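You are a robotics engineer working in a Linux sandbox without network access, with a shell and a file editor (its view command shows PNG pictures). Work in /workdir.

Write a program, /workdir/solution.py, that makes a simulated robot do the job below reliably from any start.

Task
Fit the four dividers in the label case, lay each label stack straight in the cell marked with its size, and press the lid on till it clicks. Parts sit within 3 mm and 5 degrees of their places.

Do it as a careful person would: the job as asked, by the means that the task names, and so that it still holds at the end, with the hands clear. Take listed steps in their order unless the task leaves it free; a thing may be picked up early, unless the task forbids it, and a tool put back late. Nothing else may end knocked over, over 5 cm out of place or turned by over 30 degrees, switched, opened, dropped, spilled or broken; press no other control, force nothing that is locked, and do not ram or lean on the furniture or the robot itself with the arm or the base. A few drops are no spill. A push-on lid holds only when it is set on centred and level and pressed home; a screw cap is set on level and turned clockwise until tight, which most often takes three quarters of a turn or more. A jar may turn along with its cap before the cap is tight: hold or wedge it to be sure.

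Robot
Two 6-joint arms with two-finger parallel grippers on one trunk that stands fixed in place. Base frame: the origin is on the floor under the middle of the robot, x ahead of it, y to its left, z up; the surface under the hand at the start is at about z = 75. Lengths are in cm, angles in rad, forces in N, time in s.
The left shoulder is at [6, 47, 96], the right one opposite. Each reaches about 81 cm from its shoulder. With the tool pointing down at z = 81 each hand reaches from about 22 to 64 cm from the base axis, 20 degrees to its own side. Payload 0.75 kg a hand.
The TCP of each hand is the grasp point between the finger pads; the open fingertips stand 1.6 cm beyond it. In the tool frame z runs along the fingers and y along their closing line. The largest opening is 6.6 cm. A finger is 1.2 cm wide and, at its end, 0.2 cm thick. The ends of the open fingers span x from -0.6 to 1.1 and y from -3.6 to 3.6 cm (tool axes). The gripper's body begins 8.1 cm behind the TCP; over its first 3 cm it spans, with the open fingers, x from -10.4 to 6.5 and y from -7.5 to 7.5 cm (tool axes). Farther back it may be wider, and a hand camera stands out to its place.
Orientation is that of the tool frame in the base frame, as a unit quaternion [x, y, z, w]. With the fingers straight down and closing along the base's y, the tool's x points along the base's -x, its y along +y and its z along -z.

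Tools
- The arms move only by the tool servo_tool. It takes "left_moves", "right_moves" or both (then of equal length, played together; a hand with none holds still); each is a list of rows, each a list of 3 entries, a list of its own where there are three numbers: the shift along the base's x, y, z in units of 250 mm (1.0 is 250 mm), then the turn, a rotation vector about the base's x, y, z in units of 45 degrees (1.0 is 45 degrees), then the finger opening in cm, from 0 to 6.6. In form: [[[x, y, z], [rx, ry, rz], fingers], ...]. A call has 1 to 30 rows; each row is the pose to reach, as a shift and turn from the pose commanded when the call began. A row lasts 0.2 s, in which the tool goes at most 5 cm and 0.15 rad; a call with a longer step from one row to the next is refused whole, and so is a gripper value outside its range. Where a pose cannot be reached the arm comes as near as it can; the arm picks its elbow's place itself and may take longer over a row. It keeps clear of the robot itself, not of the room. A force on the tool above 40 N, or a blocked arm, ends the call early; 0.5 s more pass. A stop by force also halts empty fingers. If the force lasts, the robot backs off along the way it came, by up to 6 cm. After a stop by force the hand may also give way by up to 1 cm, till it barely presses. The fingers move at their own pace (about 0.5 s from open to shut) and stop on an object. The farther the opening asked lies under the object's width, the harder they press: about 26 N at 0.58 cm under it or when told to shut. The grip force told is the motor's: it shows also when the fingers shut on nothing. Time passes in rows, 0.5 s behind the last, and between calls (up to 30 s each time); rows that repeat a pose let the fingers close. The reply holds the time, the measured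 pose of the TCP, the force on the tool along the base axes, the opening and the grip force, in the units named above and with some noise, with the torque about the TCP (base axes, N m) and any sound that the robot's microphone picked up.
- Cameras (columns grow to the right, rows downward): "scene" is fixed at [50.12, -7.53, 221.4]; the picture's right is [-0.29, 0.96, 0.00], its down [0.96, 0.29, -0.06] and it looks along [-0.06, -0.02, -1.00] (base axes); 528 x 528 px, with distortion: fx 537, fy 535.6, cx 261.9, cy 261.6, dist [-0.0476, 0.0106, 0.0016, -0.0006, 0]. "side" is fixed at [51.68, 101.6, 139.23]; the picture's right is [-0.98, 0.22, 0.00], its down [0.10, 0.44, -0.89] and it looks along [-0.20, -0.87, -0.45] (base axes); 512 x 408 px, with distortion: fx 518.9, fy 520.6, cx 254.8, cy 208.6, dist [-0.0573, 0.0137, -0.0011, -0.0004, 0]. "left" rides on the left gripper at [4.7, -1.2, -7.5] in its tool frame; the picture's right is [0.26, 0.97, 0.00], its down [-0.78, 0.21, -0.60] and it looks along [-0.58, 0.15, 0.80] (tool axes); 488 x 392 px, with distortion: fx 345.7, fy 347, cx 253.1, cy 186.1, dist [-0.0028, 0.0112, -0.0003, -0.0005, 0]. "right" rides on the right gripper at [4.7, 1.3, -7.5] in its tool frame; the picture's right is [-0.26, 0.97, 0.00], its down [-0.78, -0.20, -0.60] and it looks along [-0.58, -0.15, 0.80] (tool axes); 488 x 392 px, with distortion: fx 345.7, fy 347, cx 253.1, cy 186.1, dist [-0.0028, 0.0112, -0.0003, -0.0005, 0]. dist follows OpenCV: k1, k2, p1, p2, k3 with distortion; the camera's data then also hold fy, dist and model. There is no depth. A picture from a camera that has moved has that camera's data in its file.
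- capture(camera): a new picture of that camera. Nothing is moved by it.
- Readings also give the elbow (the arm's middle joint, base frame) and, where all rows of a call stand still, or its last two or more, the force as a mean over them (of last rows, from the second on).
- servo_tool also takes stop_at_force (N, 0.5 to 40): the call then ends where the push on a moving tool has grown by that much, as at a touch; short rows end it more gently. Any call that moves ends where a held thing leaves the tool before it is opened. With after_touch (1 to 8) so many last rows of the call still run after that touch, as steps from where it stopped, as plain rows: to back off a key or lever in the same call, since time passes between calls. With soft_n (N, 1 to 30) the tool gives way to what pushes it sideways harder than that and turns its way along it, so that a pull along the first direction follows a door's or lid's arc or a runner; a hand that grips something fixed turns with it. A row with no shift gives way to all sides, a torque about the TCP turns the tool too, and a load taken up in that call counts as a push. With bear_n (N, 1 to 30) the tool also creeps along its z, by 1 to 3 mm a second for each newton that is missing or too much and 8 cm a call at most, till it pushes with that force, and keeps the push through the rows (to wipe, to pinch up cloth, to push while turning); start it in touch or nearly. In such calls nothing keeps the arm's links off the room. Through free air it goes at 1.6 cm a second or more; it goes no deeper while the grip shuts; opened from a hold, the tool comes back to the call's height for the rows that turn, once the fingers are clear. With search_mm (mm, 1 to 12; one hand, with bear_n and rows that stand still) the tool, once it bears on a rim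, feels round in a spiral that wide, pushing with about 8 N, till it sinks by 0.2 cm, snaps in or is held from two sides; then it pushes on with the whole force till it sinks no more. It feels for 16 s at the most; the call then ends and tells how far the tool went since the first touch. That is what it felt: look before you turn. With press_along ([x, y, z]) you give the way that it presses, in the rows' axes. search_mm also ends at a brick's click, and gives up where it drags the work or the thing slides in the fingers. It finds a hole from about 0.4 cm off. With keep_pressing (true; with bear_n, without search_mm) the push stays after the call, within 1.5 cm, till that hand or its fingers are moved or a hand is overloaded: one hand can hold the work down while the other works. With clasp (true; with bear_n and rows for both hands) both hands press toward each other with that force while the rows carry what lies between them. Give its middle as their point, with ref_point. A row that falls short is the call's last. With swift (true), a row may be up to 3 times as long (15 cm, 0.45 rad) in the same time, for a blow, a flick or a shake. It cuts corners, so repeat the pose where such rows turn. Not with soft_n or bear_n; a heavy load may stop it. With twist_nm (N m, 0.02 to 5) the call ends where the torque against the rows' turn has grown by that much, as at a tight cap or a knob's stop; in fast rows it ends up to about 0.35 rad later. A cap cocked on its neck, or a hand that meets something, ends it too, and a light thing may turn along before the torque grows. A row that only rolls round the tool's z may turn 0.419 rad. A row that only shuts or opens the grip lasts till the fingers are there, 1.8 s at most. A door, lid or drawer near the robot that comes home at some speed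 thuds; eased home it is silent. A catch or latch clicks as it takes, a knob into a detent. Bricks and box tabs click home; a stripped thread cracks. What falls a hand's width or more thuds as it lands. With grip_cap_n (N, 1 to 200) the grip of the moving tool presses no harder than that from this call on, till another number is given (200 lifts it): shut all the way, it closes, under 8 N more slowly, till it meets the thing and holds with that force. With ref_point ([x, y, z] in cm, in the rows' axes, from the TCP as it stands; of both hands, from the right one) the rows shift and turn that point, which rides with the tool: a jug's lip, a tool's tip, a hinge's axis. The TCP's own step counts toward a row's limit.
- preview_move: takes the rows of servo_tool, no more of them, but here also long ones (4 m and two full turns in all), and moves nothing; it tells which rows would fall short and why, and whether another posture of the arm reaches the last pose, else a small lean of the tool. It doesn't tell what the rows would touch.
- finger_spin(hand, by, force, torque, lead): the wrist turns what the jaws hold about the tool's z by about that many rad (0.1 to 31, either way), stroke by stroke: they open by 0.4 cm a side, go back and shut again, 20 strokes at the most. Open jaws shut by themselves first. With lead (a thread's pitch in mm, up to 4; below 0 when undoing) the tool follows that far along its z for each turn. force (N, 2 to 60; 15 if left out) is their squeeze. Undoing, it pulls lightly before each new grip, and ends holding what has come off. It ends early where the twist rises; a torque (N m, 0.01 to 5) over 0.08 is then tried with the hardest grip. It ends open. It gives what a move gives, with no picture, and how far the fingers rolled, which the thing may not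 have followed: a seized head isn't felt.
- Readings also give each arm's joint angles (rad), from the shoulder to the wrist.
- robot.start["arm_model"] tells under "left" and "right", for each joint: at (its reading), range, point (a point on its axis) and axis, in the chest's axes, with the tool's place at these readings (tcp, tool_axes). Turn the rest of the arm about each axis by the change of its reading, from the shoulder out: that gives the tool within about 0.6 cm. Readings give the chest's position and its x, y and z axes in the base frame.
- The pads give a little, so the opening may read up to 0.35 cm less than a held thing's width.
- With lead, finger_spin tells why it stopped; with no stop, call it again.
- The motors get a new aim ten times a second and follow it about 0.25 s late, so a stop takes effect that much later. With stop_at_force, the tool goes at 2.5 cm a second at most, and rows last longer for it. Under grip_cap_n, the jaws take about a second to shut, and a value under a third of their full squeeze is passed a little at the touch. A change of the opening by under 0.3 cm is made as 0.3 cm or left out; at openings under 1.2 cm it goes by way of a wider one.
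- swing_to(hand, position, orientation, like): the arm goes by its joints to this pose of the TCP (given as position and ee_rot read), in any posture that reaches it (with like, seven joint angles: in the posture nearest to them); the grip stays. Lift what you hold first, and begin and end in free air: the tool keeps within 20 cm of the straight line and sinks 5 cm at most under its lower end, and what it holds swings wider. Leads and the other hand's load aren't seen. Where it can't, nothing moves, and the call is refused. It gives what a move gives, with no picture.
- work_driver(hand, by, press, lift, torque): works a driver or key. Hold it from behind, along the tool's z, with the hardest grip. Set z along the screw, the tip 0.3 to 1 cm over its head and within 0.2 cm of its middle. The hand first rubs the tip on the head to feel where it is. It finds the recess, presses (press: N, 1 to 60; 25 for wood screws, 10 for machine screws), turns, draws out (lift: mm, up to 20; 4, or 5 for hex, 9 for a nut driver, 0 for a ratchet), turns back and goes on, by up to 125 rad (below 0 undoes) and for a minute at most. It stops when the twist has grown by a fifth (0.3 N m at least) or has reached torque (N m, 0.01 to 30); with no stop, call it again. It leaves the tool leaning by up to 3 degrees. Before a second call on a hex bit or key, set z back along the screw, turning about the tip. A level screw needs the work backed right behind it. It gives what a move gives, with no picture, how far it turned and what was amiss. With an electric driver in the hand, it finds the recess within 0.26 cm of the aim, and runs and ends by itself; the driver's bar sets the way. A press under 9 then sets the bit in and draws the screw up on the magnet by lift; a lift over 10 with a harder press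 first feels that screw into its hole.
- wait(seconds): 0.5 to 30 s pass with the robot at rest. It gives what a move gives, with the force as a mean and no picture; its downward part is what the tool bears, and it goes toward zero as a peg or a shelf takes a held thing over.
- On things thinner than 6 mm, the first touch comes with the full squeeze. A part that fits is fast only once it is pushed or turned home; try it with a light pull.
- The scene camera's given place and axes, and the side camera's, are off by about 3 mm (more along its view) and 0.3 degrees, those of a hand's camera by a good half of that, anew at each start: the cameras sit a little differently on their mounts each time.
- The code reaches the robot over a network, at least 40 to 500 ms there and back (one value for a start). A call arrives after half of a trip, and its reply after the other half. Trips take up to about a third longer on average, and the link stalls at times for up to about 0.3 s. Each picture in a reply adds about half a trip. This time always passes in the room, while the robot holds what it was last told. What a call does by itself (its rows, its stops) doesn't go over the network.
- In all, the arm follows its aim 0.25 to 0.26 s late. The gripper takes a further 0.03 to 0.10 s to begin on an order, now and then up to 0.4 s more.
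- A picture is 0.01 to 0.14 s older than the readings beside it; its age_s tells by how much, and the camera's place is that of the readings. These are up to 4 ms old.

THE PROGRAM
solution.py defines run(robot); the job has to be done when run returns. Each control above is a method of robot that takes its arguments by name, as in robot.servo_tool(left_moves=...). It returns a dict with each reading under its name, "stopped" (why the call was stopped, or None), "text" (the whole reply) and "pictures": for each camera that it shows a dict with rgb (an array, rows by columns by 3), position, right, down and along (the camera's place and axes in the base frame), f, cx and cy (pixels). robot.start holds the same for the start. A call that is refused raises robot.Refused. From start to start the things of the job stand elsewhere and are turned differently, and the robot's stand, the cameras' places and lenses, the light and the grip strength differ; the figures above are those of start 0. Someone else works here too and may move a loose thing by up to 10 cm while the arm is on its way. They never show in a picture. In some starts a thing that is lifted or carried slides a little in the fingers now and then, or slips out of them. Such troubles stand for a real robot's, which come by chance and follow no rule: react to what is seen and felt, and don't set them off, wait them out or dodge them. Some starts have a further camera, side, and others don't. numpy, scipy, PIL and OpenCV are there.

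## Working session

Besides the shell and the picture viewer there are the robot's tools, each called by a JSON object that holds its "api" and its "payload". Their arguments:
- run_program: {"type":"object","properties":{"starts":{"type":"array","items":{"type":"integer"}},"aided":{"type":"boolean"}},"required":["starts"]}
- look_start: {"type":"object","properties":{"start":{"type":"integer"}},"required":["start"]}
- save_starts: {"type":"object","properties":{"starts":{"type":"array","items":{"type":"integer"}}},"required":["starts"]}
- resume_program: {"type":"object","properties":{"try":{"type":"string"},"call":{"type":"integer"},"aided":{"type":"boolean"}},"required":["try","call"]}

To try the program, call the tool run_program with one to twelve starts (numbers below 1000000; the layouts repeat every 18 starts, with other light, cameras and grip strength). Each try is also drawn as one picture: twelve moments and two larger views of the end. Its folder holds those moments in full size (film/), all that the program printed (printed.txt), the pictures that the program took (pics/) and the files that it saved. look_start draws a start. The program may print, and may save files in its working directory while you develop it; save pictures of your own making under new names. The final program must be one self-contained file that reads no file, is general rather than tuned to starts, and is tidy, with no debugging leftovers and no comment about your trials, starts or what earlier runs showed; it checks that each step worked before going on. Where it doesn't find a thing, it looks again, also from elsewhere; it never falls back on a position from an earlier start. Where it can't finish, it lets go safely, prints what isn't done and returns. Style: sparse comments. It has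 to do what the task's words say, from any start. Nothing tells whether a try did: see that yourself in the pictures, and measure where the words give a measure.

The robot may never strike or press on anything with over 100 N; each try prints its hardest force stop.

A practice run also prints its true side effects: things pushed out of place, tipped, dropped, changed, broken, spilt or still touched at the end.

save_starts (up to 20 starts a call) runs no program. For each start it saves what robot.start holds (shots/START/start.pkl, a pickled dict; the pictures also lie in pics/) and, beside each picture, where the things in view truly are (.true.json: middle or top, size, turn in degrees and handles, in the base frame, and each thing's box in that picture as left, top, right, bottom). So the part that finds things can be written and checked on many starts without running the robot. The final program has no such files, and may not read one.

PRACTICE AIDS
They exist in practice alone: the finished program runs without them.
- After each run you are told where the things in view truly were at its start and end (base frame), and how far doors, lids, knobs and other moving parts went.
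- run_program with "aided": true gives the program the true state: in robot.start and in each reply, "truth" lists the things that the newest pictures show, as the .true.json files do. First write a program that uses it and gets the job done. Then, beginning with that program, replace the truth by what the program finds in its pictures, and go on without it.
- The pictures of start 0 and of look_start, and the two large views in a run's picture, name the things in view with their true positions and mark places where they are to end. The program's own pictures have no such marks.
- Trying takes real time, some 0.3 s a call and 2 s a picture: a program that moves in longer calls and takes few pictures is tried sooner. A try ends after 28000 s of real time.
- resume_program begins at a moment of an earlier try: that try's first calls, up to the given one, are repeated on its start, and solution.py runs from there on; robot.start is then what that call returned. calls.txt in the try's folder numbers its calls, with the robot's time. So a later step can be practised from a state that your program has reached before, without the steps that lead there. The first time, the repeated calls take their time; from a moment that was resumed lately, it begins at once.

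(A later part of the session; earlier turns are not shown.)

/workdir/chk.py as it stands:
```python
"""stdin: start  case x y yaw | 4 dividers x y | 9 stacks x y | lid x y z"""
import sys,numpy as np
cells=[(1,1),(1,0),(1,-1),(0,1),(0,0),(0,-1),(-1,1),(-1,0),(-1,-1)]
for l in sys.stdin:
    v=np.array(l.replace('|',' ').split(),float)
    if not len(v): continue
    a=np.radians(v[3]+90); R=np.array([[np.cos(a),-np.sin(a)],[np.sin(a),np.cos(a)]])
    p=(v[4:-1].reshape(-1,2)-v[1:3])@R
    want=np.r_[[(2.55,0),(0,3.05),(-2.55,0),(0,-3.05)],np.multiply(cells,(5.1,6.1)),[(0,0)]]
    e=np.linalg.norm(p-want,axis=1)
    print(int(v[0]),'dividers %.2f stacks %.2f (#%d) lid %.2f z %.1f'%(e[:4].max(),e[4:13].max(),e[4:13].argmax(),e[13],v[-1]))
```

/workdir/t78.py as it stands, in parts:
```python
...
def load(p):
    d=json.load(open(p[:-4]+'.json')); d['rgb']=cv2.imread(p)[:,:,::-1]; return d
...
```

View /workdir/m2.png

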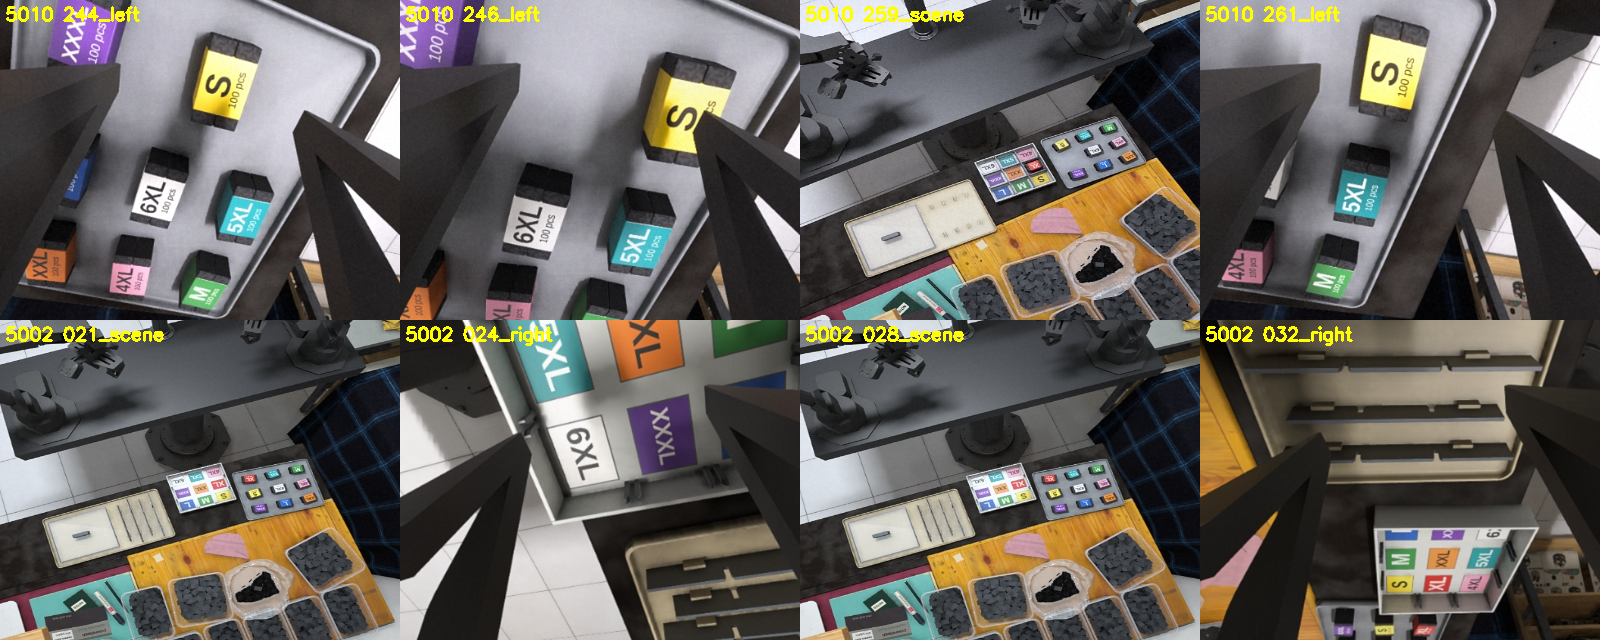

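{"api": "run_program", "payload": {"starts": [5012,5013,5014,5015,5016,5017]}}

```text
start 5012: the program ran to its end; ended at 896 s after 509 calls; force stops 0; side effects: none; picture: runs/038_start5012/film.png
truly, at the start (base frame, cm): label case middle [42.8, -6.0, 76.5], turned -88.0 degrees; long divider middle [39.5, -21.7, 76.4], turned -3.0 degrees; short divider middle [39.4, -25.2, 76.4], turned -3.0 degrees; long divider middle [39.2, -28.7, 76.4], turned -3.0 degrees; short divider middle [39.0, -32.2, 76.4], turned -3.0 degrees; label stack middle [38.6, 10.7, 76.5], turned -88.0 degrees; label stack middle [33.2, 27.3, 76.5], turned -96.0 degrees; label stack middle [45.1, 18.8, 76.5], turned -94.0 degrees; label stack middle [32.5, 11.2, 76.5], turned -99.0 degrees; label stack middle [45.4, 26.9, 76.5], turned -86.0 degrees; label stack middle [44.7, 10.5, 76.5], turned -96.0 degrees; label stack middle [39.3, 27.1, 76.5], turned -86.0 degrees; label stack middle [32.9, 19.1, 76.5], turned -88.0 degrees; label stack middle [39.0, 19.0, 76.5], turned -93.0 degrees; case lid middle [38.4, -45.8, 77.0], turned -93.0 degrees; label stack tray middle [39.0, 18.9, 75.6], turned -93.0 degrees
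truly, at the end (base frame, cm): label case middle [41.6, -6.0, 76.5], turned -91.0 degrees; long divider middle [44.1, -6.1, 76.4], turned -91.0 degrees; short divider middle [41.7, -3.0, 76.4], turned -1.0 degrees; long divider middle [39.1, -6.0, 76.4], turned -91.0 degrees; short divider middle [41.5, -9.1, 76.4], turned -1.0 degrees; label stack middle [46.8, 0.0, 76.5], turned -91.0 degrees; label stack middle [46.6, -6.0, 76.5], turned -91.0 degrees; label stack middle [46.7, -12.2, 76.5], turned -91.0 degrees; label stack middle [41.8, 0.1, 76.5], turned -91.0 degrees; label stack middle [41.6, -6.0, 76.5], turned -91.0 degrees; label stack middle [41.5, -12.2, 76.5], turned -91.0 degrees; label stack middle [36.5, 0.1, 76.5], turned -91.0 degrees; label stack middle [36.6, -5.9, 76.5], turned -91.0 degrees; label stack middle [36.4, -12.1, 76.5], turned -91.0 degrees; case lid middle [41.6, -6.0, 79.0], turned -91.0 degrees; label stack tray middle [39.0, 18.9, 75.6], turned -93.0 degrees
XL: it lies askew
6XL: the 6XL is not where it was

start 5013: the program ran to its end; ended at 638 s after 450 calls; force stops 0; side effects: none; picture: runs/038_start5013/film.png
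truly, at the start (base frame, cm): label case middle [48.1, -23.0, 76.5], turned -88.0 degrees; long divider middle [45.5, -38.3, 76.4], turned -2.0 degrees; short divider middle [45.4, -41.8, 76.4], turned -2.0 degrees; long divider middle [45.2, -45.3, 76.4], turned -2.0 degrees; short divider middle [45.1, -48.8, 76.4], turned -2.0 degrees; label stack middle [42.5, -3.6, 76.5], turned -84.0 degrees; label stack middle [36.0, 12.5, 76.5], turned -91.0 degrees; label stack middle [48.4, 5.0, 76.5], turned -90.0 degrees; label stack middle [36.4, -3.6, 76.5], turned -95.0 degrees; label stack middle [48.2, 13.1, 76.5], turned -81.0 degrees; label stack middle [48.6, -3.4, 76.5], turned -92.0 degrees; label stack middle [42.1, 12.7, 76.5], turned -82.0 degrees; label stack middle [36.2, 4.3, 76.5], turned -84.0 degrees; label stack middle [42.3, 4.7, 76.5], turned -88.0 degrees; case lid middle [44.5, -62.4, 77.0], turned -92.0 degrees; label stack tray middle [42.3, 4.6, 75.6], turned -88.0 degrees
truly, at the end (base frame, cm): label case middle [46.5, -23.0, 76.5], turned -92.0 degrees; long divider middle [49.0, -23.1, 76.4], turned -92.0 degrees; short divider middle [46.5, -20.0, 76.4], turned -2.0 degrees; long divider middle [43.9, -23.0, 76.4], turned -92.0 degrees; short divider middle [46.3, -26.1, 76.4], turned -2.0 degrees; label stack middle [51.8, -17.1, 76.5], turned -92.0 degrees; label stack middle [51.6, -23.2, 76.5], turned -92.0 degrees; label stack middle [51.3, -29.3, 76.5], turned -92.0 degrees; label stack middle [46.6, -16.9, 76.5], turned -92.0 degrees; label stack middle [46.5, -23.0, 76.5], turned -92.0 degrees; label stack middle [46.2, -29.1, 76.5], turned -92.0 degrees; label stack middle [41.6, -16.8, 76.5], turned -92.0 degrees;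 label stack middle [41.3, -22.8, 76.5], turned -92.0 degrees; label stack middle [41.2, -29.0, 76.5], turned -92.0 degrees; case lid middle [46.5, -23.0, 79.0], turned -92.0 degrees

start 5014: the program ran to its end; ended at 593 s after 441 calls; force stops 0; side effects: none; picture: runs/038_start5014/film.png
truly, at the start (base frame, cm): label case middle [45.4, -16.1, 76.5], turned -89.0 degrees; long divider middle [46.1, -32.0, 76.4], turned -1.0 degrees; short divider middle [46.1, -35.5, 76.4], turned -1.0 degrees; long divider middle [46.0, -39.0, 76.4], turned -1.0 degrees; short divider middle [45.9, -42.5, 76.4], turned -1.0 degrees; label stack middle [41.7, 1.7, 76.5], turned -86.0 degrees; label stack middle [35.7, 18.1, 76.5], turned -93.0 degrees; label stack middle [47.8, 10.1, 76.5], turned -92.0 degrees; label stack middle [35.6, 1.9, 76.5], turned -97.0 degrees; label stack middle [47.9, 18.2, 76.5], turned -83.0 degrees; label stack middle [47.8, 1.8, 76.5], turned -94.0 degrees; label stack middle [41.8, 18.1, 76.5], turned -84.0 degrees; label stack middle [35.6, 9.8, 76.5], turned -86.0 degrees; label stack middle [41.7, 10.0, 76.5], turned -90.0 degrees; case lid middle [45.6, -56.1, 77.0], turned -91.0 degrees; label stack tray middle [41.7, 10.0, 75.6], turned -90.0 degrees
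truly, at the end (base frame, cm): label case middle [42.8, -16.2, 76.5], turned -89.0 degrees; long divider middle [45.4, -16.2, 76.4], turned -89.0 degrees; short divider middle [42.8, -13.2, 76.4], turned 1.0 degrees; long divider middle [40.3, -16.2, 76.4], turned -89.0 degrees; short divider middle [42.9, -19.3, 76.4], turned 1.0 degrees; label stack middle [47.9, -10.0, 76.5], turned -89.0 degrees; label stack middle [47.9, -16.2, 76.5], turned -89.0 degrees; label stack middle [48.0, -22.2, 76.5], turned -89.0 degrees; label stack middle [42.7, -10.1, 76.5], turned -89.0 degrees; label stack middle [42.9, -16.2, 76.5], turned -89.0 degrees; label stack middle [42.9, -22.3, 76.5], turned -90.0 degrees; label stack middle [37.7, -10.2, 76.5], turned -89.0 degrees; label stack middle [37.7, -16.3, 76.5], turned -90.0 degrees; label stack middle [37.9, -22.5, 76.5], turned -89.0 degrees; case lid middle [42.8, -16.2, 79.0], turned -89.0 degrees

start 5015: the program ran to its end; ended at 812 s after 548 calls; force stops 0; side effects: none; picture: runs/038_start5015/film.png
truly, at the start (base frame, cm): label case middle [50.0, -11.8, 76.5], turned -96.0 degrees; long divider middle [49.4, -28.3, 76.4], turned 1.0 degrees; short divider middle [49.5, -31.8, 76.4], turned 1.0 degrees; long divider middle [49.6, -35.3, 76.4], turned 1.0 degrees; short divider middle [49.6, -38.8, 76.4], turned 1.0 degrees; label stack middle [49.5, 5.7, 76.5], turned -89.0 degrees; label stack middle [44.4, 22.4, 76.5], turned -97.0 degrees; label stack middle [56.1, 13.7, 76.5], turned -95.0 degrees; label stack middle [43.4, 6.2, 76.5], turned -100.0 degrees; label stack middle [56.6, 21.8, 76.5], turned -87.0 degrees; label stack middle [55.5, 5.4, 76.5], turned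 -97.0 degrees; label stack middle [50.5, 22.0, 76.5], turned -87.0 degrees; label stack middle [43.9, 14.1, 76.5], turned -89.0 degrees; label stack middle [50.0, 13.9, 76.5], turned -94.0 degrees; case lid middle [49.9, -52.4, 77.0], turned -89.0 degrees; label stack tray middle [50.0, 13.9, 75.6], turned -94.0 degrees
truly, at the end (base frame, cm): label case middle [49.0, -11.7, 76.5], turned -98.0 degrees; long divider middle [51.6, -12.0, 76.4], turned -98.0 degrees; short divider middle [49.5, -8.7, 76.4], turned -8.0 degrees; long divider middle [46.5, -11.3, 76.4], turned -98.0 degrees; short divider middle [48.6, -14.7, 76.4], turned -8.0 degrees; label stack middle [55.0, -6.4, 76.5], turned -98.0 degrees; label stack middle [54.1, -12.4, 76.5], turned -99.0 degrees; label stack middle [53.2, -18.5, 76.5], turned -98.0 degrees; label stack middle [49.8, -5.7, 76.5], turned -98.0 degrees; label stack middle [49.0, -11.7, 76.5], turned -98.0 degrees; label stack middle [48.2, -17.7, 76.5], turned -98.0 degrees; label stack middle [44.8, -4.9, 76.5], turned -98.0 degrees; label stack middle [44.0, -10.9, 76.5], turned -99.0 degrees; label stack middle [43.1, -17.0, 76.5], turned -98.0 degrees; case lid middle [49.0, -11.7, 79.0], turned -98.0 degrees
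L: it lies askew

start 5016: the program ran to its end; ended at 691 s after 507 calls; force stops 0; side effects: none; picture: runs/038_start5016/film.png
truly, at the start (base frame, cm): label case middle [41.6, -11.7, 76.5], turned -88.0 degrees; long divider middle [39.5, -27.2, 76.4], turned 1.0 degrees; short divider middle [39.6, -30.7, 76.4], turned 1.0 degrees; long divider middle [39.6, -34.2, 76.4], turned 1.0 degrees; short divider middle [39.6, -37.7, 76.4], turned 1.0 degrees; label stack middle [40.4, 4.9, 76.5], turned -85.0 degrees; label stack middle [34.1, 21.1, 76.5], turned -92.0 degrees; label stack middle [46.4, 13.3, 76.5], turned -91.0 degrees; label stack middle [34.3, 5.0, 76.5], turned -96.0 degrees; label stack middle [46.3, 21.5, 76.5], turned -82.0 degrees; label stack middle [46.5, 5.0, 76.5], turned -93.0 degrees; label stack middle [40.2, 21.2, 76.5], turned -83.0 degrees; label stack middle [34.2, 12.9, 76.5], turned -85.0 degrees; label stack middle [40.3, 13.1, 76.5], turned -89.0 degrees; case lid middle [39.8, -51.3, 77.0], turned -89.0 degrees; label stack tray middle [40.3, 13.1, 75.6], turned -89.0 degrees
truly, at the end (base frame, cm): label case middle [35.8, -13.1, 76.5], turned -91.0 degrees; long divider middle [38.3, -13.1, 76.4], turned -91.0 degrees; short divider middle [35.8, -10.0, 76.4], turned -1.0 degrees; long divider middle [33.2, -13.0, 76.4], turned -91.0 degrees; short divider middle [35.7, -16.1, 76.4], turned -1.0 degrees; label stack middle [40.9, -7.0, 76.5], turned -91.0 degrees; label stack middle [40.9, -13.1, 76.5], turned -91.0 degrees; label stack middle [40.8, -19.2, 76.5], turned -91.0 degrees; label stack middle [35.9, -7.0, 76.5], turned -91.0 degrees; label stack middle [35.7, -13.1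, 76.5], turned -91.0 degrees; label stack middle [35.7, -19.3, 76.5], turned -91.0 degrees; label stack middle [30.8, -6.9, 76.5], turned -91.0 degrees; label stack middle [30.6, -13.0, 76.5], turned -90.0 degrees; label stack middle [30.6, -19.1, 76.5], turned -91.0 degrees; case lid middle [35.8, -13.1, 79.0], turned -91.0 degrees
long divider: the case is not where it was
XXL: it lies askew
XXL: it lies askew

start 5017: the program ran to its end; ended at 666 s after 484 calls; force stops 0; side effects: none; picture: runs/038_start5017/film.png
truly, at the start (base frame, cm): label case middle [37.9, -6.8, 76.5], turned -96.0 degrees; long divider middle [37.6, -23.1, 76.4], turned 2.0 degrees; short divider middle [37.7, -26.6, 76.4], turned 2.0 degrees; long divider middle [37.8, -30.1, 76.4], turned 2.0 degrees; short divider middle [37.9, -33.5, 76.4], turned 2.0 degrees; label stack middle [37.2, 11.7, 76.5], turned -85.0 degrees; label stack middle [30.9, 28.0, 76.5], turned -92.0 degrees; label stack middle [43.2, 20.2, 76.5], turned -91.0 degrees; label stack middle [31.1, 11.8, 76.5], turned -96.0 degrees; label stack middle [43.1, 28.3, 76.5], turned -82.0 degrees; label stack middle [43.3, 11.9, 76.5], turned -93.0 degrees; label stack middle [37.0, 28.1, 76.5], turned -83.0 degrees; label stack middle [31.0, 19.7, 76.5], turned -84.0 degrees; label stack middle [37.1, 20.0, 76.5], turned -89.0 degrees; case lid middle [38.4, -47.1, 77.0], turned -88.0 degrees; label stack tray middle [37.1, 20.0, 75.6], turned -89.0 degrees
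truly, at the end (base frame, cm): label case middle [39.8, -7.0, 76.5], turned -97.0 degrees; long divider middle [42.3, -7.4, 76.4], turned -97.0 degrees; short divider middle [40.1, -4.0, 76.4], turned -7.0 degrees; long divider middle [37.2, -6.7, 76.4], turned -97.0 degrees; short divider middle [39.4, -10.1, 76.4], turned -7.0 degrees; label stack middle [45.6, -1.6, 76.5], turned -97.0 degrees; label stack middle [44.8, -7.6, 76.5], turned -97.0 degrees; label stack middle [44.0, -13.8, 76.5], turned -98.0 degrees; label stack middle [40.4, -0.9, 76.5], turned -97.0 degrees; label stack middle [39.8, -7.1, 76.5], turned -97.0 degrees; label stack middle [39.0, -13.0, 76.5], turned -98.0 degrees; label stack middle [35.5, -0.3, 76.5], turned -97.0 degrees; label stack middle [34.7, -6.5, 76.5], turned -97.0 degrees; label stack middle [33.9, -12.4, 76.5], turned -98.0 degrees; case lid middle [39.8, -7.0, 79.0], turned -97.0 degrees; label stack tray middle [37.1, 20.0, 75.6], turned -89.0 degrees
S: it lies askew
```

```bash
cd /workdir && cmp solution.py runs/038_start5017/solution.py && echo "same file as run" && python chk.py <<'E'
5012 41.6 -6.0 -91 | 44.1 -6.1 41.7 -3.0 39.1 -6.0 41.5 -9.1 | 46.8 0.0 46.6 -6.0 46.7 -12.2 41.8 0.1 41.6 -6.0 41.5 -12.2 36.5 0.1 36.6 -5.9 36.4 -12.1 | 41.6 -6.0 79.0
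5013 46.5 -23.0 -92 | 49.0 -23.1 46.5 -20.0 43.9 -23.0 46.3 -26.1 | 51.8 -17.1 51.6 -23.2 51.3 -29.3 46.6 -16.9 46.5 -23.0 46.2 -29.1 41.6 -16.8 41.3 -22.8 41.2 -29.0 | 46.5 -23.0 79.0
5014 42.8 -16.2 -89 | 45.4 -16.2 42.8 -13.2 40.3 -16.2 42.9 -19.3 | 47.9 -10.0 47.9 -16.2 48.0 -22.2 42.7 -10.1 42.9 -16.2 42.9 -22.3 37.7 -10.2 37.7 -16.3 37.9 -22.5 | 42.8 -16.2 79.0
5015 49.0 -11.7 -98 | 51.6 -12.0 49.5 -8.7 46.5 -11.3 48.6 -14.7 | 55.0 -6.4 54.1 -12.4 53.2 -18.5 49.8 -5.7 49.0 -11.7 48.2 -17.7 44.8 -4.9 44.0 -10.9 43.1 -17.0 | 49.0 -11.7 79.0
5016 35.8 -13.1 -91 | 38.3 -13.1 35.8 -10.0 33.2 -13.0 35.7 -16.1 | 40.9 -7.0 40.9 -13.1 40.8 -19.2 35.9 -7.0 35.7 -13.1 35.7 -19.3 30.8 -6.9 30.6 -13.0 30.6 -19.1 | 35.8 -13.1 79.0
5017 39.8 -7.0 -97 | 42.3 -7.4 40.1 -4.0 37.2 -6.7 39.4 -10.1 | 45.6 -1.6 44.8 -7.6 44.0 -13.8 40.4 -0.9 39.8 -7.1 39.0 -13.0 35.5 -0.3 34.7 -6.5 33.9 -12.4 | 39.8 -7.0 79.0
E
cat runs/03[78]_*/printed.txt | sed 's/.*: //' | sort | uniq -c; grep -l askew runs/03[78]_*/printed.txt | wc -l
python - <<'E'
import cv2,numpy as np,glob,json,os
top,bot=[],[]
for s in range(5012,5018):
    ps=sorted(glob.glob(f'runs/038_start{s}/pics/*_right.png'))
    c=[p for p in ps if json.load(open(p[:-4]+'.json'))['position'][2]>100 and int(os.path.basename(p)[:3])>300]
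    im=((cv2.imread(c[-1])/255.)**.75*255).astype(np.uint8)[:330,90:420].copy()
    cv2.putText(im,str(s),(5,320),0,.7,(0,255,255),2); top.append(im)
    bot.append(cv2.resize(cv2.imread(f'runs/038_start{s}/film.png')[600:1000,120:520],(330,330)))
cv2.imwrite('m1.png',np.vstack([np.hstack(top),np.hstack(bot)]))
E
```

```text
same file as run
5012 dividers 0.07 stacks 0.14 (#6) lid 0.00 z 79.0
5013 dividers 0.12 stacks 0.11 (#3) lid 0.00 z 79.0
5014 dividers 0.07 stacks 0.15 (#8) lid 0.00 z 79.0
5015 dividers 0.09 stacks 0.11 (#0) lid 0.00 z 79.0
5016 dividers 0.07 stacks 0.14 (#0) lid 0.00 z 79.0
5017 dividers 0.09 stacks 0.17 (#2) lid 0.00 z 79.0
      1 it does not meet the wall
      1 it left the fingers
     13 it lies askew
      1 it sticks above its place
      1 the 6XL is not where it was
      1 the S is not where it was
      2 the case is not where it was
8
```

View /workdir/m1.png

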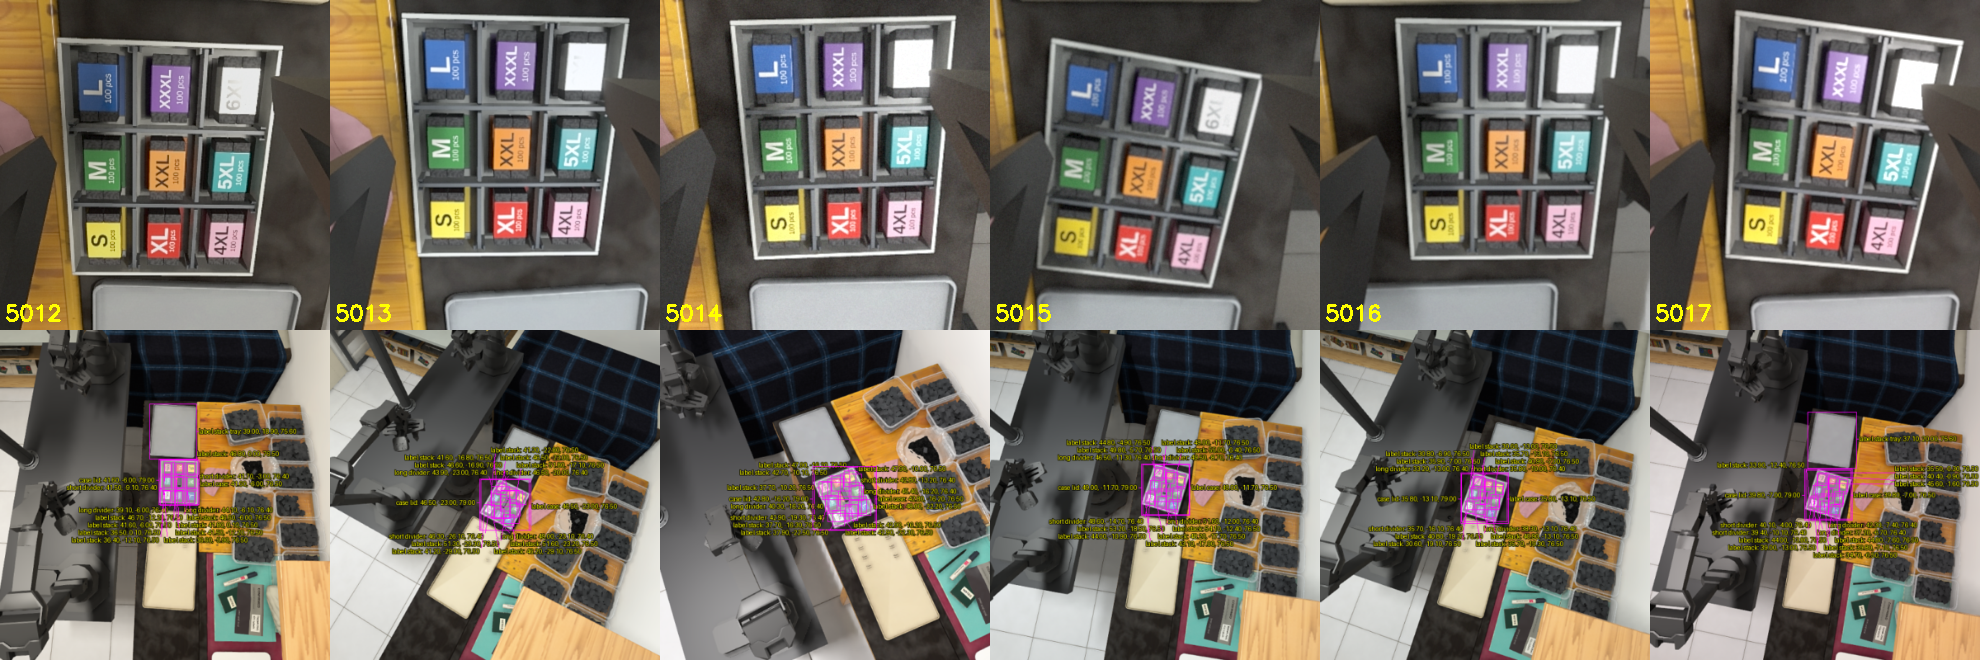

